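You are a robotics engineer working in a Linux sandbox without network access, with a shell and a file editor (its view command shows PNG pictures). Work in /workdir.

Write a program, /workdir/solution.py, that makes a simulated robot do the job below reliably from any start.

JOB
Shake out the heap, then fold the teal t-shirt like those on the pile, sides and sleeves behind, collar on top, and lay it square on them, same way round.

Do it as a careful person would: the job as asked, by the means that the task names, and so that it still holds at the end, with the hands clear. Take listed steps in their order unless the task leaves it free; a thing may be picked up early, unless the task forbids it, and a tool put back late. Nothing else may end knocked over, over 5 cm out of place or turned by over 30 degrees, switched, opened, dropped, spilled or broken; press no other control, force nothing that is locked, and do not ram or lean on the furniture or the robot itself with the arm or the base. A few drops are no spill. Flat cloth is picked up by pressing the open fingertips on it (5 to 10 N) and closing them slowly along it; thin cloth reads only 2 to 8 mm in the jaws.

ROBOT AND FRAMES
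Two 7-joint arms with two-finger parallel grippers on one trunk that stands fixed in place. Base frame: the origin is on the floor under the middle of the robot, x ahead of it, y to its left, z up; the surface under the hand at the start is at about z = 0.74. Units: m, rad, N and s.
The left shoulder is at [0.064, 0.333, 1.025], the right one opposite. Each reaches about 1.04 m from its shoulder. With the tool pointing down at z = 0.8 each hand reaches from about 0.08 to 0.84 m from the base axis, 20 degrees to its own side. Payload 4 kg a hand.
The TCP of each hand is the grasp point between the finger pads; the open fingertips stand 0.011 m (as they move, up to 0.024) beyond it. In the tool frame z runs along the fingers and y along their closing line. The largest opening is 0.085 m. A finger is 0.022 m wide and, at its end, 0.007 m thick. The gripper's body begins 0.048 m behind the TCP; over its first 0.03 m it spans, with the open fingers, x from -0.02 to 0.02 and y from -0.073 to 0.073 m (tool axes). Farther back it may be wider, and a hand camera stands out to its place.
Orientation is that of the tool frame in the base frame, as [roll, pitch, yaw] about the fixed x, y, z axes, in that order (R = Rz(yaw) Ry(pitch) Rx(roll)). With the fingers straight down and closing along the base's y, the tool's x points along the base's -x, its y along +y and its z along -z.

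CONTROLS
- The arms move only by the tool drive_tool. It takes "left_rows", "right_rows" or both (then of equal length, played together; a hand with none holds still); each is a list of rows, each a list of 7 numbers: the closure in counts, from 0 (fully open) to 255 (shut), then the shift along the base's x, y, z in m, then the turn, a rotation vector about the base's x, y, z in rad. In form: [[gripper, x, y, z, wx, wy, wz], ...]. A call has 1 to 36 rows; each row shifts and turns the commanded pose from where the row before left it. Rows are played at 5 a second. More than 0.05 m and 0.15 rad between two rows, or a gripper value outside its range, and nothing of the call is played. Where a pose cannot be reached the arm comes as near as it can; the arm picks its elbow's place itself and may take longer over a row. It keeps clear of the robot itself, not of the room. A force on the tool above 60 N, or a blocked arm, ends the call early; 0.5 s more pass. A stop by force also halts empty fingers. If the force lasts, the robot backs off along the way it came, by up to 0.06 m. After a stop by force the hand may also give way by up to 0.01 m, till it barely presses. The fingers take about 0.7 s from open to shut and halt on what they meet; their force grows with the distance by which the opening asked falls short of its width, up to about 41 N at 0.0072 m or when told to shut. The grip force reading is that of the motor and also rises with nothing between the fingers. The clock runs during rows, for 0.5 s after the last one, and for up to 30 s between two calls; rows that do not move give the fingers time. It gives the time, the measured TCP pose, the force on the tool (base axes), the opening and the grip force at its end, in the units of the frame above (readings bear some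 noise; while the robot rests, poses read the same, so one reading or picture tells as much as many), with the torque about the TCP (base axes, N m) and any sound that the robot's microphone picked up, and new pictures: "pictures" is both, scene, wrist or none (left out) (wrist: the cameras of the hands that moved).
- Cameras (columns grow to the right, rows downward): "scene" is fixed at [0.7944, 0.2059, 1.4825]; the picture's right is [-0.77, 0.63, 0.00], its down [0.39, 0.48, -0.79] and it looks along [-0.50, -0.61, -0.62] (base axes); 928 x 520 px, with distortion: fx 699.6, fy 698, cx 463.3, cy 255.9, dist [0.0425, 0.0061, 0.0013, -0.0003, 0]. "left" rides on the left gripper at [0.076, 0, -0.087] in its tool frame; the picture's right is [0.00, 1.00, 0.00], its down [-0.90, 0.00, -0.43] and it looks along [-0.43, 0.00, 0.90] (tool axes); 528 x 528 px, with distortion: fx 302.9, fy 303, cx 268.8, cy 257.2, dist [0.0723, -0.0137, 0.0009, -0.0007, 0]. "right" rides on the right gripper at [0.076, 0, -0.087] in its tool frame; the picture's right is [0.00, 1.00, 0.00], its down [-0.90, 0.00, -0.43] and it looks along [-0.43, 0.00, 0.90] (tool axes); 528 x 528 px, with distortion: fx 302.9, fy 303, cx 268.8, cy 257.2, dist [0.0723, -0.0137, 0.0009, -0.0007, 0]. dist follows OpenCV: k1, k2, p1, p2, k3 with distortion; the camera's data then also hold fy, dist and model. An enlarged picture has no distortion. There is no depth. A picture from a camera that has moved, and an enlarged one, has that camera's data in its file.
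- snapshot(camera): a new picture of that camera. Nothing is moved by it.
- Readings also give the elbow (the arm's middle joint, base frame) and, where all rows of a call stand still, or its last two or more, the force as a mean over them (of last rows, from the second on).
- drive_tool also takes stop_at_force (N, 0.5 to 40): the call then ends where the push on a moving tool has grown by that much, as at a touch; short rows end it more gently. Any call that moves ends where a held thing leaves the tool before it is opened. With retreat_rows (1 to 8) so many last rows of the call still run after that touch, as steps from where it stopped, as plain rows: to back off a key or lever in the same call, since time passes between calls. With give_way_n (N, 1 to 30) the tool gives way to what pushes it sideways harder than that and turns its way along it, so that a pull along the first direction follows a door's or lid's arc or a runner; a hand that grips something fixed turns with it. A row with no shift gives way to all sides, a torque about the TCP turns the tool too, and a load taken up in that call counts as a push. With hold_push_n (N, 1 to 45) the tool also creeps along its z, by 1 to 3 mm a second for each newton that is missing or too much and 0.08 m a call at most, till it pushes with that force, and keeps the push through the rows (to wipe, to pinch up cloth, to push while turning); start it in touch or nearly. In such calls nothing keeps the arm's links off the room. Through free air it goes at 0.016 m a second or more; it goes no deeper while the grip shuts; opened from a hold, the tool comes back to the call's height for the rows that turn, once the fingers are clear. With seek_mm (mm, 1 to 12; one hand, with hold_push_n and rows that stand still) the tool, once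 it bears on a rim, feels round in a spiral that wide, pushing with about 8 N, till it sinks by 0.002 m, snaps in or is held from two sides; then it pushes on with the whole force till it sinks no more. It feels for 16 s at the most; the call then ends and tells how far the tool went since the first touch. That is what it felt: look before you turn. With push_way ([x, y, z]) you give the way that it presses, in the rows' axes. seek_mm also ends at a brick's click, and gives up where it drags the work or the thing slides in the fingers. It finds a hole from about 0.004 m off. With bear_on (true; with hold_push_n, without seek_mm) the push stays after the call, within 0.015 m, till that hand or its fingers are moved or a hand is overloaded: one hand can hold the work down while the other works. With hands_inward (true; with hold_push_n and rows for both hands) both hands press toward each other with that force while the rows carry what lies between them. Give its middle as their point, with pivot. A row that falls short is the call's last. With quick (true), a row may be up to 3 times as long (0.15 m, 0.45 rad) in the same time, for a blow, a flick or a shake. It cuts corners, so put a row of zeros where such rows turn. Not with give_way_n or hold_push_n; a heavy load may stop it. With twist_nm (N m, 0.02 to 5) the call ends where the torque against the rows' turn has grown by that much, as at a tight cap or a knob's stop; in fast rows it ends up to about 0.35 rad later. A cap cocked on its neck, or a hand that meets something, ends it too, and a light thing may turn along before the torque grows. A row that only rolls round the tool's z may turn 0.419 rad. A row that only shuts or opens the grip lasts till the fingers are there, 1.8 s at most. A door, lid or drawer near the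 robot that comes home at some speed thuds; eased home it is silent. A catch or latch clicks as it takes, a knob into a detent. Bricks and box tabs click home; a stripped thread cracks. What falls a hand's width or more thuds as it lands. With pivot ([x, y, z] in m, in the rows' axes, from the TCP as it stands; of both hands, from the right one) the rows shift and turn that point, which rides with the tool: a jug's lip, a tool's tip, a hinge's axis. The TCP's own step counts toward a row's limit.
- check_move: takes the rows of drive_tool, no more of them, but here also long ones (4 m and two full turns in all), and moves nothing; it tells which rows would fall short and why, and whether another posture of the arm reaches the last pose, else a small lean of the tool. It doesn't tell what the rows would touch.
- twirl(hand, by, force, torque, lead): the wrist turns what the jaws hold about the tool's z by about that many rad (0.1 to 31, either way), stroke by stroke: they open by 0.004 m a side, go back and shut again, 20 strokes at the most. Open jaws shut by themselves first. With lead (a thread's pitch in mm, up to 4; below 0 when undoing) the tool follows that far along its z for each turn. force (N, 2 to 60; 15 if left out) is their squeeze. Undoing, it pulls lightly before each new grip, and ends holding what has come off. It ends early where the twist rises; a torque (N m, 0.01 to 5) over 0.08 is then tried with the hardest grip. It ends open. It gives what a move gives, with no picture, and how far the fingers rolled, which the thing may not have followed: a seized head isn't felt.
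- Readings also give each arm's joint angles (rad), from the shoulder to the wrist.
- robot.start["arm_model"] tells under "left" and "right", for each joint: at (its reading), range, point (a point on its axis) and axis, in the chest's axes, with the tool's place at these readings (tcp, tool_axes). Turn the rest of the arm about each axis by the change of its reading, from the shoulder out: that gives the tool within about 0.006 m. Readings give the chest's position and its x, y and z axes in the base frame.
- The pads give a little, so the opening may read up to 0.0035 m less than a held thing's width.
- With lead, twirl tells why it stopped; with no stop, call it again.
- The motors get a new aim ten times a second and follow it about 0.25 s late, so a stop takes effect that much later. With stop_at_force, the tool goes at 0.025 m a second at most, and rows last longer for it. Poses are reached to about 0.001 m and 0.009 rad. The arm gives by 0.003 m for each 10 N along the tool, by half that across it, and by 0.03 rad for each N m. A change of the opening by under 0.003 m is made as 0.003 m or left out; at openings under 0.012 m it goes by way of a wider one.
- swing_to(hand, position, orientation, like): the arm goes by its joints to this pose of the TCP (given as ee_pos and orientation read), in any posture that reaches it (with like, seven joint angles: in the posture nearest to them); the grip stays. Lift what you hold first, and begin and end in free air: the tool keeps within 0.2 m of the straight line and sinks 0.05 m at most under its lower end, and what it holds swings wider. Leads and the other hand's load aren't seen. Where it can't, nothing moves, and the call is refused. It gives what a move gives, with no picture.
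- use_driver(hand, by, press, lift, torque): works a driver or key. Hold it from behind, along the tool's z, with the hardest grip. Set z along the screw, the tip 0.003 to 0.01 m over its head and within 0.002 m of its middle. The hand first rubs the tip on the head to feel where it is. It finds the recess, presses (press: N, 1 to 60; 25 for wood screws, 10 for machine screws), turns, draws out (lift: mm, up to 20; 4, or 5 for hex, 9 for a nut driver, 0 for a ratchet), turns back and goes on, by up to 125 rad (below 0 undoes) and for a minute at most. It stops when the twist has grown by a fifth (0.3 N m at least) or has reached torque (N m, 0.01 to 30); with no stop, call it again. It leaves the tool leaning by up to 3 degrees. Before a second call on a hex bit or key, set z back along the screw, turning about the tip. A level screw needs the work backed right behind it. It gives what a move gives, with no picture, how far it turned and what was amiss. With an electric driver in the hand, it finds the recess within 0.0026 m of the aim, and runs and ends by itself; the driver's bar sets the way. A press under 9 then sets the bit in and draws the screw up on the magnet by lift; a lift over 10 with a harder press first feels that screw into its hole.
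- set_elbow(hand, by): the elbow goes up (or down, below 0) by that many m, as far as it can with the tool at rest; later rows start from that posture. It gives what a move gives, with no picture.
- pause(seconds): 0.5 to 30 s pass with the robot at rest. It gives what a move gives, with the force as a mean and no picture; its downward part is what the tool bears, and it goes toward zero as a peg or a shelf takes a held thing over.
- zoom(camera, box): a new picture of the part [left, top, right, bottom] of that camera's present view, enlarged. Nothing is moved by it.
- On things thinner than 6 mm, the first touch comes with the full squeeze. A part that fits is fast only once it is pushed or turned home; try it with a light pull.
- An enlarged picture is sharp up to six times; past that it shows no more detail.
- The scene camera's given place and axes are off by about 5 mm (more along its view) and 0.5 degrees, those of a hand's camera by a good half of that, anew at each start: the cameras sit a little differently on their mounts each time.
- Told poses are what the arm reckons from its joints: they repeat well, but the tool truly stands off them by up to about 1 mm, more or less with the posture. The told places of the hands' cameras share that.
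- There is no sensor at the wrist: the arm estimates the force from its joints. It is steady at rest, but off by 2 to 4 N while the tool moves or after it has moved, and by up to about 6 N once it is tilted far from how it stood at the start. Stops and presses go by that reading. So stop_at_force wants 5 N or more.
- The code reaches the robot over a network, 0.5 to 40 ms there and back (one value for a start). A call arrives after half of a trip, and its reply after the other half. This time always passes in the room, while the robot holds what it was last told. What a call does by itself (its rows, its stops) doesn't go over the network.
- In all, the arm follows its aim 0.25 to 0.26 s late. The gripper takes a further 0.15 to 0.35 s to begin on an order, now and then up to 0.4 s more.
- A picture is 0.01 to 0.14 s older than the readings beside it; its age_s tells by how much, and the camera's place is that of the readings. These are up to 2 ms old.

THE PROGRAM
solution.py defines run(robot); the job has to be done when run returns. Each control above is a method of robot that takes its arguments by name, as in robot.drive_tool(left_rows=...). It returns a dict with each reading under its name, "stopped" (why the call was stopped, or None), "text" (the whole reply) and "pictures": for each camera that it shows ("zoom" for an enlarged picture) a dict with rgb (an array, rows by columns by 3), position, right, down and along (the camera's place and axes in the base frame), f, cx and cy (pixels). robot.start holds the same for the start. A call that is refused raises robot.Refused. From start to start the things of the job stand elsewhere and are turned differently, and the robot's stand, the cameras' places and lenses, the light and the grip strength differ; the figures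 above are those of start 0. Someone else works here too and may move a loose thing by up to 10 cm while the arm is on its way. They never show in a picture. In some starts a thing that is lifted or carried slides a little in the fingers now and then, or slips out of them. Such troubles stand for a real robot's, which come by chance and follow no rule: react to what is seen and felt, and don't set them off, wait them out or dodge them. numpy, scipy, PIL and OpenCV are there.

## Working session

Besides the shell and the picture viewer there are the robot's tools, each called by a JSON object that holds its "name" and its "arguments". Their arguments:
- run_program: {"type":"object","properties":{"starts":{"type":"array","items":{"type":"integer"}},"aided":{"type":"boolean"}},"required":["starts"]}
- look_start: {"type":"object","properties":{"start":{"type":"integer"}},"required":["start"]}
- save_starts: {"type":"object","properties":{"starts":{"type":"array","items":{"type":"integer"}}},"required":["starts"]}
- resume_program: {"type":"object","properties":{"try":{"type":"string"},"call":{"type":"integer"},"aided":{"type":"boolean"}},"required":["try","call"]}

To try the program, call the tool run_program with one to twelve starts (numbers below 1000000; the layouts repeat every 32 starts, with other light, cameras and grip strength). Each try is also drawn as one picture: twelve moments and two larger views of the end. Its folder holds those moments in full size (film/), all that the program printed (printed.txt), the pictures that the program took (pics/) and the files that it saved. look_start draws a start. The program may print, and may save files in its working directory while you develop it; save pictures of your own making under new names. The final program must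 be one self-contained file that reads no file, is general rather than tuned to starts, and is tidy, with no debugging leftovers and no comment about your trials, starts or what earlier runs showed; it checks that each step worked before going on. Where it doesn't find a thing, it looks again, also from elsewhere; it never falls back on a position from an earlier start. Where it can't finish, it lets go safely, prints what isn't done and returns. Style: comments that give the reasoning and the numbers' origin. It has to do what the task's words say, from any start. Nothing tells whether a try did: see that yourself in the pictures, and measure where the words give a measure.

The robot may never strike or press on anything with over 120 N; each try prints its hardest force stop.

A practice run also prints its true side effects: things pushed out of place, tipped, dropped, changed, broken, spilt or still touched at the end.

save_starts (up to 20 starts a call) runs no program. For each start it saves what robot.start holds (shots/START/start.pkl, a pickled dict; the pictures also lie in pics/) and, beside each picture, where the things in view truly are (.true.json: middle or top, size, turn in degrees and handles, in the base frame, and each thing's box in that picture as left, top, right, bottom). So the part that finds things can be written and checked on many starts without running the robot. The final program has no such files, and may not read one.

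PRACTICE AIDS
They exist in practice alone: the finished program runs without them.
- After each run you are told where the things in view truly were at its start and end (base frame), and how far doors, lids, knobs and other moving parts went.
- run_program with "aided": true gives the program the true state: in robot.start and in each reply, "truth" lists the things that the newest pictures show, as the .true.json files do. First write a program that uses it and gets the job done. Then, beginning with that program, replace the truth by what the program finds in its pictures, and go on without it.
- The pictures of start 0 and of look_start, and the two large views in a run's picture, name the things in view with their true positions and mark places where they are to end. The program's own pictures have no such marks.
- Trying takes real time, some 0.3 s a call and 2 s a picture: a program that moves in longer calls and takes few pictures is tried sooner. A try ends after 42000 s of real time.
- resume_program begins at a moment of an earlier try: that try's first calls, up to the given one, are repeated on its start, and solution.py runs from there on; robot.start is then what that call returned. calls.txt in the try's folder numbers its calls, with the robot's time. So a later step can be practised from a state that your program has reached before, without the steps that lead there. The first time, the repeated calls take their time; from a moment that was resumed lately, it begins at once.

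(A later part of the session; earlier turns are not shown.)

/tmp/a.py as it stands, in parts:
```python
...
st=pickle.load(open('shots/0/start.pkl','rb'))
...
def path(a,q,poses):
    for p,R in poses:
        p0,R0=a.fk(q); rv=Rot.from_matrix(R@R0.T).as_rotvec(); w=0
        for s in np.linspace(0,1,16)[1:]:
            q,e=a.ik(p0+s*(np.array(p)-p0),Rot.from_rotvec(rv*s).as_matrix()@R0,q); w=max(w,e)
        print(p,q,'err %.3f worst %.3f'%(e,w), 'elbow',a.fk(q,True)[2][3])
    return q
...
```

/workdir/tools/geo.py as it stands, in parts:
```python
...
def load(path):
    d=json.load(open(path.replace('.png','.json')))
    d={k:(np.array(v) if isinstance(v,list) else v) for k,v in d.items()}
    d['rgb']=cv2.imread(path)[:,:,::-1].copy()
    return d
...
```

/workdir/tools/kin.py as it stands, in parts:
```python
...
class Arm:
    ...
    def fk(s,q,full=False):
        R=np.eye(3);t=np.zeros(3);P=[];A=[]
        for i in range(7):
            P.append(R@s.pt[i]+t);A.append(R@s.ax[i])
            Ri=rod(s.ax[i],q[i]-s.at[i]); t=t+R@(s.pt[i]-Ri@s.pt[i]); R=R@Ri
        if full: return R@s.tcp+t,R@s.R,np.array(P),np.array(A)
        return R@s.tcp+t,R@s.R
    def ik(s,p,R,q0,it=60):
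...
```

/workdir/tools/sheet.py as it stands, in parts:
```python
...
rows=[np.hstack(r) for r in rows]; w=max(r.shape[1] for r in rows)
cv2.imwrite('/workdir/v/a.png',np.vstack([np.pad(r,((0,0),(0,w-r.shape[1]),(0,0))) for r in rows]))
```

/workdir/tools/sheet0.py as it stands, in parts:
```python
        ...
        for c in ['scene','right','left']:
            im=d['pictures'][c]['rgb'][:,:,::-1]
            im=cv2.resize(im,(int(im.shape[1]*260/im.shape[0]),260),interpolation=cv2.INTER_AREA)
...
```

```bash
cd /workdir; cat > dev.py <<'E'
"""development helpers for experiments"""
import numpy as np, time, pickle, os
from scipy.spatial.transform import Rotation as Rot
BASE={'left':np.array([0.06,0.33]),'right':np.array([0.06,-0.33])}
OTHER={'left':'right','right':'left'}
def tool(z,x):
    z=np.array(z,float);z/=np.linalg.norm(z);x=np.array(x,float);x-=z*(x@z);x/=np.linalg.norm(x)
    return Rot.from_matrix(np.stack([x,np.cross(z,x),z],1))
def lean(az,tilt,roll=0):
    a,t=np.radians(az),np.radians(tilt); d=np.array([np.cos(a),np.sin(a),0]); U=np.array([0,0,1.])
    return tool(d*np.sin(t)-U*np.cos(t),d*np.cos(t)+U*np.sin(t))*Rot.from_euler('z',roll,degrees=True)
def azim(h,p): return np.degrees(np.arctan2(p[1]-BASE[h][1],p[0]-BASE[h][0]))
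def radial(h,p,tilt,roll=0,daz=0): return lean(azim(h,p)+daz,tilt,roll)
def out(h,p):
    a=np.radians(azim(h,p)); return np.array([np.cos(a),np.sin(a),0])
class Bot:
    def __init__(s,robot):
        s.r=robot; s.st=dict(robot.start); s.t0=time.time(); s.g={h:(0 if s.st[h+'_width']>0.03 else 255) for h in BASE}; s.n=0; s.T=None; s.log=[]
        s.truth(s.st)
    def truth(s,r):
        for t in r.get('truth',[]):
            if t['name']=='teal t-shirt': s.T=t; return t
    def pose(s,h): return np.array(s.st[h+'_ee_pos']), Rot.from_euler('xyz',s.st[h+'_orientation'])
    def call(s,name,**k):
        r=getattr(s.r,name)(**k); s.st.update(r); s.n+=1
        s.log.append((name,k,{a:b for a,b in r.items() if a!='pictures'})); pickle.dump(s.log,open('log.pkl','wb'))
        print(f"#{s.n} {name} t={s.st['time']} wall={time.time()-s.t0:.0f} stop={r.get('stopped')}")
        if name not in('snapshot','zoom'):
            for h in BASE:
                print('   ',h,s.st[h+'_ee_pos'],'w',s.st[h+'_width'],'F',s.st[h+'_contact_force'],'q',np.round(s.st[h+'_joint angles'],2).tolist())
            for l in r['text'].split('\n'):
                if (':' not in l or l.split(':')[0] not in r) and 'allow a turn' not in l: print('    >',l[:200])
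        t=s.truth(r)
        if t: print('    T',t['own_corners'],t['neck'],t['lies_open'],t['top_z'])
        return r
    def rows(s,h,way,step,rstep):
        """way: list of (pos, R, grip or None, min rows) -> per leg lists of poses"""
        p0,R0=s.pose(h); legs=[]
        for w in way:
            p,R=np.array(w[0],float) if w[0] is not None else p0,w[1] if w[1] is not None else R0
            rv=(R*R0.inv()).as_rotvec()
            n=max(int(np.ceil(np.linalg.norm(p-p0)/step-1e-9)),int(np.ceil(np.linalg.norm(rv)/rstep-1e-9)),w[3] if len(w)>3 else 1)
            legs.append([p-p0,rv,w[2] if len(w)>2 else None,n]); p0,R0=p,R
        return legs
    def go(s,pics='none',step=0.049,rstep=0.148,kw={},**t):
        L={h:s.rows(h,w if isinstance(w,list) else [w],step,rstep) for h,w in t.items()}
        m=max(len(l) for l in L.values())
        for l in L.values(): l+=[[np.zeros(3),np.zeros(3),None,1]]*(m-len(l))
        rows={h+'_rows':[] for h in L}
        for i in range(m):
            n=max(l[i][3] for l in L.values())
            for h,l in L.items():
                d,rv,g,_=l[i]
                if isinstance(g,tuple): gs=np.linspace(s.g[h],g[0],n+1)[1:]; s.g[h]=g[0]
                else:
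                    if g is not None: s.g[h]=g
                    gs=[s.g[h]]*n
                rows[h+'_rows']+=[[float(x),*map(float,d/n),*map(float,rv/n)] for x in gs]
        N=len(next(iter(rows.values())))
        if step>0.05: kw=dict(kw,quick=True)
        for i in range(0,N,36):
            r=s.call('drive_tool',pictures=pics if i+36>=N else 'none',**{k:v[i:i+36] for k,v in rows.items()},**kw)
        return r
    def swing(s,h,p,R,like=None):
        k={} if like is None else {'like':like}
        return s.call('swing_to',hand=h,position=list(map(float,p)),orientation=R.as_euler('xyz').tolist(),**k)
    def snap(s,c): return s.call('snapshot',camera=c)['pictures'][c]
def W(h,p,tilt,g=None,n=1,roll=0,daz=0): return (np.array(p,float),radial(h,p,tilt,roll,daz),g,n)
E
cat > solution.py <<'E'
import sys,os; sys.path.insert(0,'/workdir')
from dev import *
SG={'left':1,'right':-1}
def high(h,z=1.7): return W(h,[0.58,0.03*SG[h],z],90)
def watch(h,z=1.2): return W(h,[0.5,0.33*SG[h],z],75,daz=-35*SG[h])
def take(b,h,p):
    p=np.array(p)+[0,0,0.015]; u=out(h,p); tilt=70 if p[2]<1.3 else 80
    pre=p-0.11*u+[0,0,0.03]
    b.go(**{h:[W(h,pre,tilt)]},pics='both')
    b.go(**{h:[W(h,p+0.005*u,tilt),W(h,p+0.005*u+[0,0,0.001],tilt,255,1)]},pics='both')
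def swap(b,new):
    old=OTHER[new]
    b.go(**{new:[W(new,[0.58,0.13*SG[new],1.35],80),high(new,1.6),high(new)],
            old:[W(old,[0.58,0.22*SG[old],1.45],60),W(old,[0.52,0.3*SG[old],1.3],50,0),watch(old)]},pics='both')
def lay(b,y0,d):
    both=lambda x,z,t,g=None,n=1:{h:W(h,[x,y0+SG[h]*d/2,z],t,g,n) for h in SG}
    seq=lambda *a:{h:[x[h] for x in a] for h in SG}
    b.go(**both(0.5,1.52,65),pics='both')
    b.go(**seq(both(0.5,1.42,65),both(0.5,1.52,65),both(0.5,1.42,65),both(0.5,1.52,65),both(0.42,1.52,65,None,2)),step=0.149,rstep=0.44,pics='both')
    b.go(**seq(both(0.8,1.33,65),both(0.72,1.05,45)),step=0.149,rstep=0.44,pics='both')
    b.go(**seq(both(0.45,0.86,15),both(0.3,0.80,0),both(0.28,0.79,0)),pics='both')
    b.go(**seq(both(0.28,0.791,0,0),both(0.28,0.95,0),both(0.5,1.33,25)),pics='both')
    b.go(**both(0.42,1.25,12),pics='both')
def run(robot):
    b=Bot(robot); s=int(os.getcwd().split('start')[-1])
    b.swing('left',*watch('left')[:2],[0,0.3,0,1.2,0,1.2,0])
    b.swing('right',[0.5,-0.3,1.2],lean(0,25),[0,0.3,0,1.2,0,1.2,0])
    c=np.array(b.T['centre']); n=np.array(b.T['neck']); p=c+0.65*(n-c); p[2]=0.84
    b.go(right=[W('right',p+[0,0,0.1],0),W('right',p,0)])
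    b.go(right=[W('right',p+[0,0,0.001],0,255),W('right',[0.58,-0.2,1.2],25),high('right')],pics='both')
    C=lambda i:np.array(b.T['own_corners'][i])
    if s==27:
        i=int(np.argmax([C(0)@-out('left',C(0)),C(1)@-out('left',C(0))]))
        take(b,'left',C(i)); swap(b,'left'); take(b,'right',C(1-i))
        lay(b,-0.18,0.46)
    if s==30:
        i=int(np.argmin([C(0)[2],C(1)[2]]))
        take(b,'left',C(i)); swap(b,'left')
        i=2+int(np.argmin([C(2)[2],C(3)[2]]))
        take(b,'right',C(i)); swap(b,'right'); take(b,'left',C(5-i))
        lay(b,-0.02,0.68)
    if s==31:
        b.go(right=[W('right',[0.75,-0.2,1.3],55),W('right',[0.5,-0.2,0.95],20),W('right',[0.3,-0.2,0.82],0)],pics='both')
        b.go(right=[W('right',[0.3,-0.2,0.821],0,0),W('right',[0.3,-0.2,1.0],0),W('right',[0.55,-0.2,1.3],25)],pics='both')
        p=C(0)+0.03*(np.array(b.T['centre'])-C(0))/np.linalg.norm(np.array(b.T['centre'])-C(0)); p[2]=0.79
        t=20 if p[0]>0.72 else 0
        b.go(right=[W('right',p+[0,0,0.1],t)],pics='both')
        b.go(right=[W('right',p,t)])
        b.go(right=[W('right',p-[0,0,0.05],t)],kw=dict(stop_at_force=6),pics='both')
        b.g['right']=255
        b.call('drive_tool',right_rows=[[255,0,0,0,0,0,0]],hold_push_n=7,pictures='both')
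        b.go(right=[W('right',p+[0,0,0.15],t)],pics='both')
E
cat > /tmp/fake.py <<'E'
import sys,os; sys.path.insert(0,'/workdir/tools'); sys.path.insert(0,'/workdir')
from kin import *
import json
class Fake:
    def __init__(s,n):
        s.start=pickle.load(open(f'/workdir/shots/{n}/start.pkl','rb')); s.start['truth']=json.load(open(f'/workdir/shots/{n}/pics/000_right.true.json'))['things']
        s.A={h:Arm(s.start,h) for h in('left','right')}; s.q={h:s.A[h].at for h in s.A}; s.t=0; s.k=0
    def rep(s,txt=''):
        r={'time':round(s.t,1),'text':txt,'stopped':None,'pictures':{}}
        for h in s.A:
            p,R=s.A[h].fk(s.q[h]); r[h+'_ee_pos']=p.round(3).tolist(); r[h+'_orientation']=Rot.from_matrix(R).as_euler('xyz').tolist(); r[h+'_joint angles']=s.q[h]
        if s.t>4: r['truth']=[dict(name='teal t-shirt',own_corners=[[.58,0,1.2],[.65,-.05,1.15],[.6,0,.88],[.55,.03,.98]],neck=0,lies_open=0,top_z=0,centre=[.5,-.2,.75])]
        return r
    def swing_to(s,hand,position,orientation,like):
        s.q[hand],e=s.A[hand].ik(np.array(position),Rot.from_euler('xyz',orientation).as_matrix(),like); return s.rep(f'err {e:.3f}')
    def drive_tool(s,pictures=None,quick=False,**k):
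        txt=''
        for h in s.A:
            if h+'_rows' not in k: continue
            p,R=s.A[h].fk(s.q[h]); w=0;dq=0
            for r in k[h+'_rows']:
                p=p+r[1:4]; R=Rot.from_rotvec(r[4:]).as_matrix()@R; q,e=s.A[h].ik(p,R,s.q[h]); w=max(w,e); dq=max(dq,abs(q-s.q[h]).max()); s.q[h]=q
            txt+=f'{h} worst {w:.3f} dq {dq:.2f} '; n=len(k[h+'_rows'])
        s.t+=0.2*n+0.5
        return s.rep(txt)
import solution
for n in map(int,sys.argv[1:]):
    os.makedirs(f'/tmp/start{n}',exist_ok=True); os.chdir(f'/tmp/start{n}'); solution.run(Fake(n))
E
python3 /tmp/fake.py 30 | grep -v "  T" | sed 's/ w .* q / q /' | paste - - - - | sed 's/wall=[0-9]* stop=None//; s/\s\+/ /g'
```

```text
#1 swing_to t=0 left [0.5, 0.33, 1.2] q [-0.17, -0.04, 0.55, 2.16, -1.45, 1.22, 2.07] right [0.302, -0.346, 1.096] q [-1.67, -0.48, -0.94, 1.83, -0.38, 1.61, -2.37] > err 0.000
#2 swing_to t=0 left [0.5, 0.33, 1.2] q [-0.17, -0.04, 0.55, 2.16, -1.45, 1.22, 2.07] right [0.5, -0.3, 1.2] q [0.06, -0.0, -0.03, 1.46, 0.04, 1.25, -0.1] > err 0.000
#3 drive_tool t=2.3 left [0.5, 0.33, 1.2] q [-0.17, -0.04, 0.55, 2.16, -1.45, 1.22, 2.07] right [0.622, -0.284, 0.84] q [0.07, 0.79, -0.02, 1.35, 0.02, 1.0, -0.01] > right worst 0.000 dq 0.13 
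#4 drive_tool t=6.8 left [0.5, 0.33, 1.2] q [-0.17, -0.04, 0.55, 2.16, -1.45, 1.22, 2.07] right [0.58, -0.03, 1.7] q [0.51, 0.39, -0.18, 0.06, 0.17, 1.13, -0.01] > right worst 0.000 dq 0.35 
#5 drive_tool t=8.7 left [0.558, 0.01, 1.195] q [0.66, 0.05, 0.1, 2.0, -3.05, 0.13, 3.05] right [0.58, -0.03, 1.7] q [0.51, 0.39, -0.18, 0.06, 0.17, 1.13, -0.01] > left worst 0.000 dq 0.67 
#6 drive_tool t=10.0 left [0.654, -0.053, 1.166] q [0.62, 0.34, 0.06, 1.73, -3.02, 0.15, 3.01] right [0.58, -0.03, 1.7] q [0.51, 0.39, -0.18, 0.06, 0.17, 1.13, -0.01] > left worst 0.000 dq 0.10 
#7 drive_tool t=14.1 left [0.576, 0.026, 1.697] q [0.58, 0.29, 0.01, 0.28, -3.05, -0.99, 3.05] right [0.5, -0.33, 1.2] q [1.11, -0.66, 1.21, 2.17, -0.9, 0.41, 1.66] > left worst 0.016 dq 0.68 right worst 0.000 dq 0.39 
#8 drive_tool t=16.2 left [0.576, 0.026, 1.697] q [0.58, 0.29, 0.01, 0.28, -3.05, -0.99, 3.05] right [0.52, -0.05, 0.926] q [3.05, -2.14, 0.92, 2.53, -0.29, -1.97, 2.33] > right worst 0.028 dq 0.95 
#9 drive_tool t=17.5 left [0.576, 0.026, 1.697] q [0.58, 0.29, 0.01, 0.28, -3.05, -0.99, 3.05] right [0.604, 0.003, 0.896] q [3.0, -2.2, 1.04, 2.22, -0.18, -1.58, 2.38] > right worst 0.000 dq 0.14 
#10 drive_tool t=22.2 left [0.5, 0.33, 1.2] q [-1.67, 1.06, -2.11, 2.12, -2.2, -0.39, 3.05] right [0.576, -0.035, 1.691] q [3.05, -0.35, 1.66, 0.49, -2.11, -0.96, 2.91] > left worst 0.016 dq 0.67 right worst 0.014 dq 0.67 
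#11 drive_tool t=24.1 left [0.474, 0.082, 1.038] q [0.49, 0.13, 0.0, 2.53, -3.01, 0.68, 3.05] right [0.576, -0.035, 1.691] q [3.05, -0.35, 1.66, 0.49, -2.11, -0.96, 2.91] > left worst 0.032 dq 1.12 
#12 drive_tool t=25.4 left [0.554, 0.027, 0.996] q [0.73, 0.47, 0.24, 2.36, -3.05, 0.91, 3.0] right [0.576, -0.035, 1.691] q [3.05, -0.35, 1.66, 0.49, -2.11, -0.96, 2.91] > left worst 0.000 dq 0.12 
#13 drive_tool t=28.5 left [0.5, 0.32, 1.52] q [0.37, -0.19, 0.21, 1.01, -2.98, -1.18, 3.05] right [0.5, -0.36, 1.52] q [1.6, -0.39, 0.63, 1.02, -2.08, -1.47, 2.63] > left worst 0.009 dq 1.36 right worst 0.000 dq 0.21 
#14 drive_tool t=30.2 left [0.42, 0.32, 1.52] q [0.37, -0.34, 0.1, 1.09, -2.89, -1.27, 2.99] right [0.42, -0.36, 1.52] q [1.39, -0.44, 0.29, 1.1, -2.04, -1.61, 2.55] > left worst 0.000 dq 0.46 right worst 0.000 dq 0.46 
#15 drive_tool t=31.7 left [0.72, 0.32, 1.05] q [-0.1, 0.4, -0.16, 1.65, -2.92, -0.31, 2.95] right [0.72, -0.36, 1.05] q [2.33, -0.66, 1.94, 1.68, -1.84, -0.67, 2.17] > left worst 0.007 dq 0.58 right worst 0.000 dq 0.59 
#16 drive_tool t=34.6 left [0.284, 0.32, 0.791] q [-0.25, 0.45, -0.37, 2.53, -2.47, -0.25, 2.44] right [0.286, -0.36, 0.792] q [2.68, -0.44, 2.84, 2.53, -2.59, -0.24, 2.66] > left worst 0.005 dq 0.48 right worst 0.009 dq 0.80 
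#17 drive_tool t=37.9 left [0.5, 0.32, 1.33] q [-0.79, 0.26, -1.29, 0.88, -2.72, -1.74, 2.9] right [0.5, -0.36, 1.33] q [2.07, -0.21, 1.8, 0.94, -2.81, -1.72, 2.97] > left worst 0.004 dq 0.43 right worst 0.007 dq 1.07 
#18 drive_tool t=39.0 left [0.42, 0.32, 1.25] q [-1.21, 0.13, -1.42, 1.19, -2.98, -1.72, 3.01] right [0.421, -0.36, 1.25] q [1.43, -0.13, 1.32, 1.25, -2.98, -1.72, 3.0] > left worst 0.000 dq 0.15 right worst 0.000 dq 0.26 
```

{"name": "run_program", "arguments": {"starts": [27,28,29,30]}}

```text
start 27: the program ran to its end; ended at 15 s after 11 calls; force stops 0; side effects: none; picture: runs/006_start27/film.png
truly, at the start (base frame, m): teal t-shirt middle [0.626, -0.295, 0.786], its own corners (two of the hem, then the upper outer ends) [[0.518, -0.289, 0.742], [0.555, -0.295, 0.741], [0.548, -0.366, 0.77], [0.543, -0.352, 0.744]], the middle of its top edge [0.688, -0.296, 0.818], 13% lying open; folded teal t-shirt middle [0.407, 0.275, 0.775], turned -89.0 degrees; folded teal t-shirt middle [0.425, 0.268, 0.755], turned -92.0 degrees; stock board middle [0.416, 0.271, 0.743], turned -91.0 degrees
truly, at the end (base frame, m): teal t-shirt middle [0.626, -0.295, 0.786], its own corners (two of the hem, then the upper outer ends) [[0.518, -0.289, 0.742], [0.555, -0.295, 0.741], [0.548, -0.366, 0.77], [0.543, -0.352, 0.744]], the middle of its top edge [0.688, -0.296, 0.818], 13% lying open; folded teal t-shirt middle [0.407, 0.275, 0.775], turned -89.0 degrees; folded teal t-shirt middle [0.425, 0.268, 0.755], turned -92.0 degrees; stock board middle [0.416, 0.271, 0.743], turned -91.0 degrees
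-0.4, 1.51, 1.03]
    right [0.3174, -0.3374, 1.0675] w 0.0853 F [0.5, 1.6, -1.1] q [-2.23, -0.96, -0.78, 1.89, -0.68, 1.97, -3.06]
#3 drive_tool t=3.4 wall=14 stop=None
    left [0.3769, -0.0325, 1.0648] w 0.0853 F [1.9, 1.4, 1.1] q [1.4, 0.5, 0.93, 1.31, -0.4, 1.51, 1.03]
    right [0.3173, -0.3374, 1.0674] w 0.0853 F [0.4, 1.5, -1.1] q [-2.23, -0.96, -0.78, 1.89, -0.68, 1.97, -3.06]
#4 drive_tool t=4.2 wall=17 stop=None
    left [0.3769, -0.0324, 1.0648] w 0.0853 F [1.7, 1.2, 1.0] q [1.4, 0.5, 0.93, 1.31, -0.4, 1.51, 1.03]
    right [0.3173, -0.3374, 1.0674] w 0.0853 F [0.4, 1.4, -1.1] q [-2.23, -0.96, -0.78, 1.89, -0.68, 1.97, -3.06]
#5 drive_tool t=10.2 wall=33 stop=None
    left [0.5568, -0.1335, 0.9193] w 0.0853 F [1.7, 1.2, 3.0] q [0.23, 1.26, -0.73, 2.06, 0.19, -1.48, 0.69]
    right [0.3173, -0.3375, 1.0674] w 0.0853 F [0.9, 0.9, 0.0] q [-2.23, -0.96, -0.78, 1.89, -0.68, 1.97, -3.06]
#6 drive_tool t=10.9 wall=37 stop=None
    left [0.5581, -0.1166, 0.9467] w 0.0853 F [0.2, -0.4, 3.5] q [0.2, 1.19, -0.76, 2.11, 0.15, -1.48, 0.69]
    right [0.3256, -0.3343, 1.0797] w 0.0853 F [-0.6, 0.5, -0.3] q [-2.29, -0.97, -0.75, 1.85, -0.71, 2.05, -3.06]
#7 drive_tool t=11.7 wall=40 stop=None
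    left [0.5583, -0.1169, 0.9464] w 0.0853 F [0.4, -0.2, 3.8] q [0.2, 1.19, -0.76, 2.11, 0.15, -1.48, 0.69]
    right [0.3249, -0.3334, 1.0789] w 0.0853 F [-0.4, -0.6, -0.5] q [-2.29, -0.97, -0.74, 1.86, -0.71, 2.05, -3.06]
#8 drive_tool t=12.4 wall=42 stop=None
    left [0.5582, -0.1169, 0.9462] w 0.0853 F [0.3, -0.1, 3.9] q [0.2, 1.19, -0.76, 2.11, 0.15, -1.48, 0.69]
    right [0.3252, -0.3328, 1.0779] w 0.0853 F [-0.3, -1.4, 0.6] q [-2.29, -0.96, -0.75, 1.87, -0.72, 2.05, -3.06]
#9 drive_tool t=13.1 wall=44 stop=None
    left [0.5574, -0.0903, 0.9864] w 0.0853 F [0.8, 0.7, 3.5] q [0.15, 1.07, -0.81, 2.19, 0.03, -1.46, 0.68]
    right [0.3256, -0.3344, 1.079] w 0.0853 F [0.8, 0.4, -0.1] q [-2.3, -0.96, -0.75, 1.86, -0.72, 2.05, -3.06]
#10 drive_tool t=13.9 wall=46 stop=None
    left [0.5367, -0.0744, 0.9789] w 0.0853 F [0.2, 0.4, 3.5] q [0.12, 0.96, -0.85, 2.27, -0.1, -1.34, 0.68]
    right [0.3242, -0.3343, 1.0763] w 0.0853 F [0.8, 0.5, 0.5] q [-2.3, -0.97, -0.74, 1.87, -0.71, 2.05, -3.06]
#11 drive_tool t=15.3 wall=51 stop=None
    left [0.539, -0.0756, 0.9797] w 0.0853 F [-0.3, 1.5, 2.6] q [0.03, 1.1, -1.11, 2.25, -0.23, -1.37, 0.9]
    right [0.3235, -0.3351, 1.0753] w 0.0853 F [0.9, 0.5, 0.9] q [-2.3, -0.97, -0.74, 1.88, -0.71, 2.05, -3.07]
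T1 1798417151.2961898

start 28: the program ran to its end; ended at 45 s after 11 calls; force stops 0; side effects: none; picture: runs/006_start28/film.png
truly, at the start (base frame, m): teal t-shirt middle [0.658, -0.366, 0.786], its own corners (two of the hem, then the upper outer ends) [[0.581, -0.291, 0.742], [0.604, -0.319, 0.741], [0.553, -0.368, 0.77], [0.559, -0.355, 0.744]], the middle of its top edge [0.705, -0.407, 0.818], 12% lying open; folded teal t-shirt middle [0.475, 0.291, 0.775], turned -99.0 degrees; folded teal t-shirt middle [0.49, 0.28, 0.755], turned -102.0 degrees
truly, at the end (base frame, m): teal t-shirt middle [0.658, -0.366, 0.786], its own corners (two of the hem, then the upper outer ends) [[0.581, -0.291, 0.742], [0.604, -0.319, 0.741], [0.553, -0.368, 0.77], [0.559, -0.355, 0.744]], the middle of its top edge [0.705, -0.407, 0.818], 12% lying open
2, 0.51, 0.24, 0.96, -0.06]
#4 drive_tool t=21.2 wall=53 stop=None
    left [0.4701, -0.0511, 0.9191] w 0.0851 F [-0.5, -4.4, 3.6] q [0.88, 1.13, 0.17, 2.44, -0.06, -1.99, -0.18]
    right [0.5484, -0.1307, 1.7015] w 0.0851 F [-2.1, -2.0, 1.2] q [-0.04, 0.12, -0.62, 0.51, 0.24, 0.96, -0.06]
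#5 drive_tool t=22.4 wall=57 stop=None
    left [0.5573, -0.1342, 0.9216] w 0.0851 F [-1.4, -1.7, 2.8] q [0.89, 1.06, 0.2, 2.08, -0.04, -1.55, -0.17]
    right [0.5484, -0.1308, 1.7015] w 0.0851 F [-2.4, -2.1, 1.1] q [-0.04, 0.12, -0.62, 0.51, 0.24, 0.96, -0.06]
#6 drive_tool t=26.7 wall=68 stop=stopped in row 19 (right hand): the arm was blocked (upper arm on something outside); the commanded pose is now the measured one
    left [0.5566, 0.124, 1.619] w 0.0851 F [-0.3, -4.3, 2.1] q [0.07, -0.07, -0.27, 1.04, -0.1, 0.61, 0.05]
    right [0.3887, -0.1065, 1.3105] w 0.0851 F [0.4, -0.3, 1.4] q [0.71, -0.56, 0.08, 2.26, -0.82, -0.03, 0.86]
    > the right upper arm leant on something, up to 25 N
#7 drive_tool t=28.3 wall=73 stop=stopped in row 1 (right hand): the arm was blocked (upper arm on something outside); the commanded pose is now the measured one
    left [0.5575, 0.1226, 1.6166] w 0.0851 F [-0.1, -1.6, 2.1] q [0.07, -0.07, -0.27, 1.04, -0.09, 0.6, 0.05]
    right [0.3937, -0.0996, 1.3082] w 0.0851 F [-0.1, -2.0, 0.2] q [0.7, -0.53, 0.05, 2.26, -0.82, -0.08, 0.84]
    > the right upper arm leant on something, up to 42 N
#8 drive_tool t=31.8 wall=83 stop=None
    left [0.5574, 0.1226, 1.6167] w 0.0851 F [-0.6, -2.5, 2.0] q [0.07, -0.07, -0.27, 1.04, -0.1, 0.6, 0.06]
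    right [0.5594, 0.1336, 0.9499] w 0.0851 F [-1.7, -0.5, 0.5] q [1.06, 1.01, 0.42, 2.1, -0.07, -1.47, -0.35]
#9 drive_tool t=37.9 wall=99 stop=None
    left [0.5505, 0.2502, 1.5002] w 0.0851 F [-0.1, -3.5, 2.9] q [-0.03, -0.14, -0.13, 1.16, -0.08, 0.9, 0.05]
    right [0.549, -0.2508, 1.5005] w 0.0851 F [0.5, -0.2, 0.7] q [-0.91, -0.2, -0.68, 1.15, -0.52, 0.97, 0.33]
#10 drive_tool t=41.7 wall=109 stop=None
    left [0.2997, 0.0999, 0.8996] w 0.0851 F [0.4, 1.0, 0.5] q [0.35, 0.31, -0.51, 2.08, 0.21, 0.8, -0.22]
    right [0.2994, -0.2988, 0.8993] w 0.0851 F [0.8, 0.0, 1.5] q [-0.79, 0.18, -1.01, 2.31, 0.22, 0.74, -0.25]
#11 drive_tool t=45.1 wall=122 stop=None
    left [0.6004, -0.0996, 1.001] w 0.0851 F [1.1, -1.7, -0.6] q [0.63, 0.72, -0.08, 1.02, 0.06, 1.06, -1.42]
    right [0.3999, -0.3002, 1.0003] w 0.0851 F [-1.8, -1.9, 1.8] q [-0.5, 0.19, -0.69, 1.85, 0.14, 1.15, -1.55]
T1 1798417222.0228803

start 29: the program ran to its end; ended at 22 s after 11 calls; force stops 0; side effects: none; picture: runs/006_start29/film.png
truly, at the start (base frame, m): teal t-shirt middle [0.636, -0.277, 0.786], its own corners (two of the hem, then the upper outer ends) [[0.529, -0.275, 0.742], [0.566, -0.28, 0.741], [0.562, -0.351, 0.77], [0.557, -0.337, 0.744]], the middle of its top edge [0.699, -0.276, 0.818], 13% lying open; folded teal t-shirt middle [0.495, 0.226, 0.775], turned -89.0 degrees; folded teal t-shirt middle [0.513, 0.22, 0.755], turned -92.0 degrees; stock board middle [0.503, 0.222, 0.743], turned -90.0 degrees
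truly, at the end (base frame, m): teal t-shirt middle [0.636, -0.277, 0.786], its own corners (two of the hem, then the upper outer ends) [[0.529, -0.275, 0.742], [0.566, -0.28, 0.741], [0.562, -0.351, 0.77], [0.557, -0.337, 0.744]], the middle of its top edge [0.699, -0.276, 0.818], 13% lying open; folded teal t-shirt middle [0.495, 0.226, 0.775], turned -89.0 degrees; folded teal t-shirt middle [0.513, 0.22, 0.755], turned -92.0 degrees; stock board middle [0.503, 0.222, 0.743], turned -90.0 degrees
[0.83, 0.74, 0.41, 0.86, -0.27, 1.55, 0.93]
    right [0.383, -0.3864, 1.1138] w 0.0851 F [-0.2, 1.0, -0.4] q [0.75, 0.9, 2.27, 1.64, -0.75, 2.05, -3.06]
#3 drive_tool t=4.1 wall=11 stop=None
    left [0.5029, -0.0271, 1.0726] w 0.0851 F [-1.5, 0.4, -0.7] q [0.86, 0.44, 0.4, 1.26, -0.32, 1.23, 0.91]
    right [0.3832, -0.3862, 1.1147] w 0.0851 F [-1.2, 0.3, -1.0] q [0.75, 0.9, 2.27, 1.63, -0.75, 2.05, -3.06]
#4 drive_tool t=11.0 wall=27 stop=None
    left [0.4694, -0.0512, 0.92] w 0.0851 F [-0.1, 0.8, 1.5] q [0.23, 1.32, -0.65, 2.43, 0.28, -1.9, 0.76]
    right [0.3832, -0.3864, 1.1146] w 0.0851 F [-0.1, 1.1, -1.0] q [0.75, 0.9, 2.27, 1.63, -0.75, 2.05, -3.06]
#5 drive_tool t=12.1 wall=30 stop=None
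    left [0.5582, -0.1337, 0.9208] w 0.0851 F [0.9, 0.2, 2.0] q [0.28, 1.22, -0.66, 2.05, 0.18, -1.5, 0.62]
    right [0.3828, -0.3859, 1.1145] w 0.0851 F [0.7, 0.2, -2.2] q [0.76, 0.9, 2.27, 1.63, -0.75, 2.05, -3.06]
#6 drive_tool t=13.6 wall=34 stop=None
    left [0.561, -0.0953, 0.9825] w 0.0851 F [0.1, -1.3, 1.8] q [0.21, 1.05, -0.72, 2.17, 0.06, -1.48, 0.6]
    right [0.3819, -0.3866, 1.1145] w 0.0851 F [-0.4, 1.6, 0.1] q [0.75, 0.9, 2.27, 1.64, -0.75, 2.05, -3.06]
#7 drive_tool t=14.3 wall=36 stop=None
    left [0.561, -0.0953, 0.9822] w 0.0851 F [0.0, -1.3, 1.8] q [0.21, 1.05, -0.72, 2.17, 0.06, -1.48, 0.6]
    right [0.382, -0.3851, 1.1146] w 0.0851 F [-1.5, 2.2, 0.5] q [0.76, 0.89, 2.27, 1.64, -0.76, 2.05, -3.06]
#8 drive_tool t=15.0 wall=38 stop=None
    left [0.561, -0.0953, 0.9823] w 0.0851 F [0.1, -1.3, 1.7] q [0.21, 1.05, -0.72, 2.17, 0.06, -1.48, 0.6]
    right [0.3819, -0.3851, 1.1132] w 0.0851 F [-1.3, 0.9, 0.2] q [0.76, 0.9, 2.27, 1.65, -0.76, 2.05, -3.06]
#9 drive_tool t=16.2 wall=41 stop=None
    left [0.5581, -0.0375, 1.0682] w 0.0851 F [1.4, -0.6, 2.6] q [0.06, 0.74, -0.86, 2.28, -0.17, -1.28, 0.57]
    right [0.3819, -0.3849, 1.1132] w 0.0851 F [-1.1, -1.1, 0.0] q [0.76, 0.89, 2.27, 1.65, -0.76, 2.05, -3.06]
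#10 drive_tool t=17.9 wall=47 stop=None
    left [0.5169, -0.0147, 1.0411] w 0.0851 F [0.5, 0.3, 0.9] q [-0.11, 0.62, -1.08, 2.33, -0.44, -0.98, 0.74]
    right [0.3804, -0.3846, 1.1115] w 0.0851 F [-1.0, 1.3, 0.3] q [0.76, 0.9, 2.28, 1.66, -0.76, 2.05, -3.06]
#11 drive_tool t=21.5 wall=58 stop=None
    left [0.5991, -0.0998, 0.9993] w 0.0851 F [-0.5, 0.0, 0.4] q [0.25, 0.95, -1.17, 1.01, -2.13, -1.3, 1.25]
    right [0.4, -0.3001, 0.9999] w 0.0851 F [-1.3, 1.5, 0.2] q [0.82, 0.16, 0.86, 1.89, -0.13, 1.14, -1.22]
T1 1798417156.6535838

start 30: the program ran to its end; ended at 36 s after 11 calls; force stops 0; side effects: none; picture: runs/006_start30/film.png
truly, at the start (base frame, m): teal t-shirt middle [0.588, -0.261, 0.786], its own corners (two of the hem, then the upper outer ends) [[0.502, -0.197, 0.742], [0.529, -0.222, 0.741], [0.485, -0.277, 0.77], [0.488, -0.263, 0.744]], the middle of its top edge [0.64, -0.296, 0.818], 13% lying open; folded teal t-shirt middle [0.422, 0.263, 0.775], turned -80.0 degrees; folded teal t-shirt middle [0.438, 0.267, 0.755], turned -82.0 degrees; stock board middle [0.431, 0.26, 0.743], turned -81.0 degrees
truly, at the end (base frame, m): teal t-shirt middle [0.588, -0.261, 0.786], its own corners (two of the hem, then the upper outer ends) [[0.502, -0.197, 0.742], [0.529, -0.222, 0.741], [0.485, -0.277, 0.77], [0.488, -0.263, 0.744]], the middle of its top edge [0.64, -0.296, 0.818], 13% lying open
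.88, 1.14, 0.15, 2.44, -0.07, -2.0, -0.17]
    right [0.5493, -0.1302, 1.6999] w 0.0853 F [2.5, 2.6, -1.4] q [-0.04, 0.12, -0.62, 0.52, 0.23, 0.96, -0.07]
#5 drive_tool t=22.1 wall=55 stop=None
    left [0.5571, -0.1327, 0.9206] w 0.0853 F [0.7, -0.5, -0.2] q [0.88, 1.05, 0.18, 2.08, -0.03, -1.55, -0.16]
    right [0.5493, -0.1299, 1.6997] w 0.0853 F [2.7, 2.5, -1.7] q [-0.04, 0.12, -0.62, 0.52, 0.23, 0.95, -0.07]
#6 drive_tool t=26.3 wall=65 stop=stopped in row 8 (right hand): the arm was blocked (upper arm on something outside); the commanded pose is now the measured one
    left [0.561, 0.1172, 1.5493] w 0.0853 F [-0.6, -1.4, -0.8] q [0.11, -0.14, -0.22, 1.36, -0.2, 0.35, 0.16]
    right [0.432, -0.1273, 1.3413] w 0.0853 F [1.1, 1.3, -0.2] q [0.47, -0.49, 0.02, 2.11, -0.73, 0.1, 0.74]
    > the right upper arm leant on something, up to 26 N
#7 drive_tool t=27.1 wall=68 stop=stopped in row 1 (right hand): the arm was blocked; the commanded pose is now the measured one
    left [0.561, 0.1174, 1.5493] w 0.0853 F [-0.1, -1.3, -0.4] q [0.11, -0.14, -0.22, 1.36, -0.2, 0.35, 0.16]
    right [0.434, -0.1228, 1.3336] w 0.0853 F [1.1, 2.6, -1.4] q [0.52, -0.48, 0.04, 2.13, -0.73, 0.06, 0.74]
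    > the right upper arm leant on something, up to 19 N
#8 drive_tool t=28.8 wall=72 stop=stopped in row 1 (right hand): the arm was blocked (upper arm on something outside); the commanded pose is now the measured one
    left [0.5609, 0.1166, 1.5488] w 0.0853 F [-1.8, -0.3, 0.4] q [0.11, -0.14, -0.22, 1.36, -0.2, 0.35, 0.16]
    right [0.44, -0.1157, 1.3302] w 0.0853 F [1.0, 2.7, -1.2] q [0.5, -0.45, -0.01, 2.13, -0.74, 0.01, 0.73]
    > the right upper arm leant on something, up to 67 N
#9 drive_tool t=31.2 wall=78 stop=None
    left [0.5506, 0.2493, 1.501] w 0.0853 F [0.7, -1.5, 0.9] q [-0.03, -0.14, -0.13, 1.15, -0.09, 0.91, 0.06]
    right [0.5498, -0.2495, 1.4993] w 0.0853 F [1.4, 1.5, -1.7] q [-0.26, -0.15, -0.3, 1.16, -0.18, 0.9, 0.11]
#10 drive_tool t=33.0 wall=82 stop=None
    left [0.2985, 0.1003, 0.8986] w 0.0853 F [1.2, -1.3, 3.2] q [0.34, 0.32, -0.53, 2.08, 0.23, 0.81, -0.24]
    right [0.2985, -0.3001, 0.8996] w 0.0853 F [-1.7, 1.2, -0.4] q [-0.24, 0.1, -0.38, 2.33, 0.05, 0.73, -0.05]
#11 drive_tool t=35.7 wall=92 stop=None
    left [0.602, -0.0997, 1.0016] w 0.0853 F [0.0, -0.3, 1.2] q [0.64, 0.71, -0.08, 1.03, 0.07, 1.05, -1.44]
    right [0.4018, -0.301, 1.0002] w 0.0853 F [0.1, 0.7, 0.1] q [0.66, 0.15, 0.67, 1.88, -0.1, 1.14, -1.27]
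T1 1798417194.5158176
```

```bash
cd /workdir; cat > tools/short.sh <<'E'
#!/bin/bash
# compact view of printed.txt
sed 's/ stop=None//; s/^ *\(left\|right\) /   \1 /' $1 | awk '/^#/{printf "\n%s",$0;next}{printf " |%s",$0}' | sed 's/\s\+/ /g; s/, /,/g'; echo
E
chmod +x tools/short.sh; grep "^T[01]" runs/00[6-9]*/printed.txt runs/01*/printed.txt; cut -d' ' -f1 /tmp/load.txt | tr '\n' ' '; for d in runs/*_start27 runs/*_start30; do tools/short.sh $d/printed.txt | sed 's/w 0.085[0-9] F \[[^]]*\]//g'; done
```

```text
runs/006_start27/printed.txt:T0 1798417100.5354218
runs/006_start27/printed.txt:T1 1798417151.2961898
runs/006_start28/printed.txt:T0 1798417100.3022554
runs/006_start28/printed.txt:T1 1798417222.0228803
runs/006_start29/printed.txt:T0 1798417098.3254352
runs/006_start29/printed.txt:T1 1798417156.6535838
runs/006_start30/printed.txt:T0 1798417102.407158
runs/006_start30/printed.txt:T1 1798417194.5158176
0.07 0.07 0.06 0.06 0.05 0.05 0.04 0.04 0.04 0.03 0.03 0.03 0.02 0.02 0.02 0.02 0.10 0.09 0.08 0.08 0.07 0.06 0.06 0.05 0.05 0.04 0.04 0.04 0.03 0.03 0.03 0.03 0.02 0.02 0.02 0.02 0.02 0.01 0.01 0.01  |T0 1798417100.5354218 | left [0.948,0.424,0.131,1.265,-0.054,1.456,2.321] | right [-1.742,-0.518,-1.031,1.894,-0.44,1.538,-2.349]
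#1 drive_tool t=1.9 wall=8 | left [0.3731,-0.0415,1.0617]  q [1.4,0.52,0.92,1.29,-0.41,1.52,1.04] | right [0.3131,-0.3366,1.0649]  q [-2.2,-0.96,-0.78,1.9,-0.67,1.94,-3.06]
#2 drive_tool t=2.7 wall=11 | left [0.3768,-0.0317,1.0645]  q [1.4,0.5,0.93,1.31,-0.4,1.51,1.03] | right [0.3174,-0.3374,1.0675]  q [-2.23,-0.96,-0.78,1.89,-0.68,1.97,-3.06]
#3 drive_tool t=3.4 wall=14 | left [0.3769,-0.0325,1.0648]  q [1.4,0.5,0.93,1.31,-0.4,1.51,1.03] | right [0.3173,-0.3374,1.0674]  q [-2.23,-0.96,-0.78,1.89,-0.68,1.97,-3.06]
#4 drive_tool t=4.2 wall=17 | left [0.3769,-0.0324,1.0648]  q [1.4,0.5,0.93,1.31,-0.4,1.51,1.03] | right [0.3173,-0.3374,1.0674]  q [-2.23,-0.96,-0.78,1.89,-0.68,1.97,-3.06]
#5 drive_tool t=10.2 wall=33 | left [0.5568,-0.1335,0.9193]  q [0.23,1.26,-0.73,2.06,0.19,-1.48,0.69] | right [0.3173,-0.3375,1.0674]  q [-2.23,-0.96,-0.78,1.89,-0.68,1.97,-3.06]
#6 drive_tool t=10.9 wall=37 | left [0.5581,-0.1166,0.9467]  q [0.2,1.19,-0.76,2.11,0.15,-1.48,0.69] | right [0.3256,-0.3343,1.0797]  q [-2.29,-0.97,-0.75,1.85,-0.71,2.05,-3.06]
#7 drive_tool t=11.7 wall=40 | left [0.5583,-0.1169,0.9464]  q [0.2,1.19,-0.76,2.11,0.15,-1.48,0.69] | right [0.3249,-0.3334,1.0789]  q [-2.29,-0.97,-0.74,1.86,-0.71,2.05,-3.06]
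#8 drive_tool t=12.4 wall=42 | left [0.5582,-0.1169,0.9462]  q [0.2,1.19,-0.76,2.11,0.15,-1.48,0.69] | right [0.3252,-0.3328,1.0779]  q [-2.29,-0.96,-0.75,1.87,-0.72,2.05,-3.06]
#9 drive_tool t=13.1 wall=44 | left [0.5574,-0.0903,0.9864]  q [0.15,1.07,-0.81,2.19,0.03,-1.46,0.68] | right [0.3256,-0.3344,1.079]  q [-2.3,-0.96,-0.75,1.86,-0.72,2.05,-3.06]
#10 drive_tool t=13.9 wall=46 | left [0.5367,-0.0744,0.9789]  q [0.12,0.96,-0.85,2.27,-0.1,-1.34,0.68] | right [0.3242,-0.3343,1.0763]  q [-2.3,-0.97,-0.74,1.87,-0.71,2.05,-3.06]
#11 drive_tool t=15.3 wall=51 | left [0.539,-0.0756,0.9797]  q [0.03,1.1,-1.11,2.25,-0.23,-1.37,0.9] | right [0.3235,-0.3351,1.0753]  q [-2.3,-0.97,-0.74,1.88,-0.71,2.05,-3.07] |T1 1798417151.2961898
 |T0 1798417102.407158
#1 swing_to t=7.5 wall=17 | left [0.5099,0.3298,1.2001]  q [0.0,0.02,0.0,1.44,0.0,1.25,0.0] | right [0.3025,-0.3463,1.0958]  q [-1.67,-0.48,-0.94,1.83,-0.38,1.61,-2.37]
#2 swing_to t=15.0 wall=36 | left [0.5099,0.3299,1.2]  q [0.0,0.02,0.0,1.44,0.0,1.25,0.0] | right [0.5104,-0.3301,1.2]  q [-0.42,0.03,-0.43,1.43,0.02,1.25,-0.01]
#3 drive_tool t=17.4 wall=43 | left [0.3383,0.071,1.2802]  q [0.87,-0.6,0.05,2.38,-0.55,-0.14,0.56] | right [0.5484,-0.13,1.7005]  q [-0.03,0.12,-0.62,0.52,0.24,0.96,-0.07]
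#4 drive_tool t=20.3 wall=49 | left [0.4693,-0.0517,0.9193]  q [0.88,1.14,0.15,2.44,-0.07,-2.0,-0.17] | right [0.5493,-0.1302,1.6999]  q [-0.04,0.12,-0.62,0.52,0.23,0.96,-0.07]
#5 drive_tool t=22.1 wall=55 | left [0.5571,-0.1327,0.9206]  q [0.88,1.05,0.18,2.08,-0.03,-1.55,-0.16] | right [0.5493,-0.1299,1.6997]  q [-0.04,0.12,-0.62,0.52,0.23,0.95,-0.07]
#6 drive_tool t=26.3 wall=65 stop=stopped in row 8 (right hand): the arm was blocked (upper arm on something outside); the commanded pose is now the measured one | left [0.561,0.1172,1.5493]  q [0.11,-0.14,-0.22,1.36,-0.2,0.35,0.16] | right [0.432,-0.1273,1.3413]  q [0.47,-0.49,0.02,2.11,-0.73,0.1,0.74] | > the right upper arm leant on something,up to 26 N
#7 drive_tool t=27.1 wall=68 stop=stopped in row 1 (right hand): the arm was blocked; the commanded pose is now the measured one | left [0.561,0.1174,1.5493]  q [0.11,-0.14,-0.22,1.36,-0.2,0.35,0.16] | right [0.434,-0.1228,1.3336]  q [0.52,-0.48,0.04,2.13,-0.73,0.06,0.74] | > the right upper arm leant on something,up to 19 N
#8 drive_tool t=28.8 wall=72 stop=stopped in row 1 (right hand): the arm was blocked (upper arm on something outside); the commanded pose is now the measured one | left [0.5609,0.1166,1.5488]  q [0.11,-0.14,-0.22,1.36,-0.2,0.35,0.16] | right [0.44,-0.1157,1.3302]  q [0.5,-0.45,-0.01,2.13,-0.74,0.01,0.73] | > the right upper arm leant on something,up to 67 N
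#9 drive_tool t=31.2 wall=78 | left [0.5506,0.2493,1.501]  q [-0.03,-0.14,-0.13,1.15,-0.09,0.91,0.06] | right [0.5498,-0.2495,1.4993]  q [-0.26,-0.15,-0.3,1.16,-0.18,0.9,0.11]
#10 drive_tool t=33.0 wall=82 | left [0.2985,0.1003,0.8986]  q [0.34,0.32,-0.53,2.08,0.23,0.81,-0.24] | right [0.2985,-0.3001,0.8996]  q [-0.24,0.1,-0.38,2.33,0.05,0.73,-0.05]
#11 drive_tool t=35.7 wall=92 | left [0.602,-0.0997,1.0016]  q [0.64,0.71,-0.08,1.03,0.07,1.05,-1.44] | right [0.4018,-0.301,1.0002]  q [0.66,0.15,0.67,1.88,-0.1,1.14,-1.27] |T1 1798417194.5158176grep: runs/01*/printed.txt: No such file or directory
```

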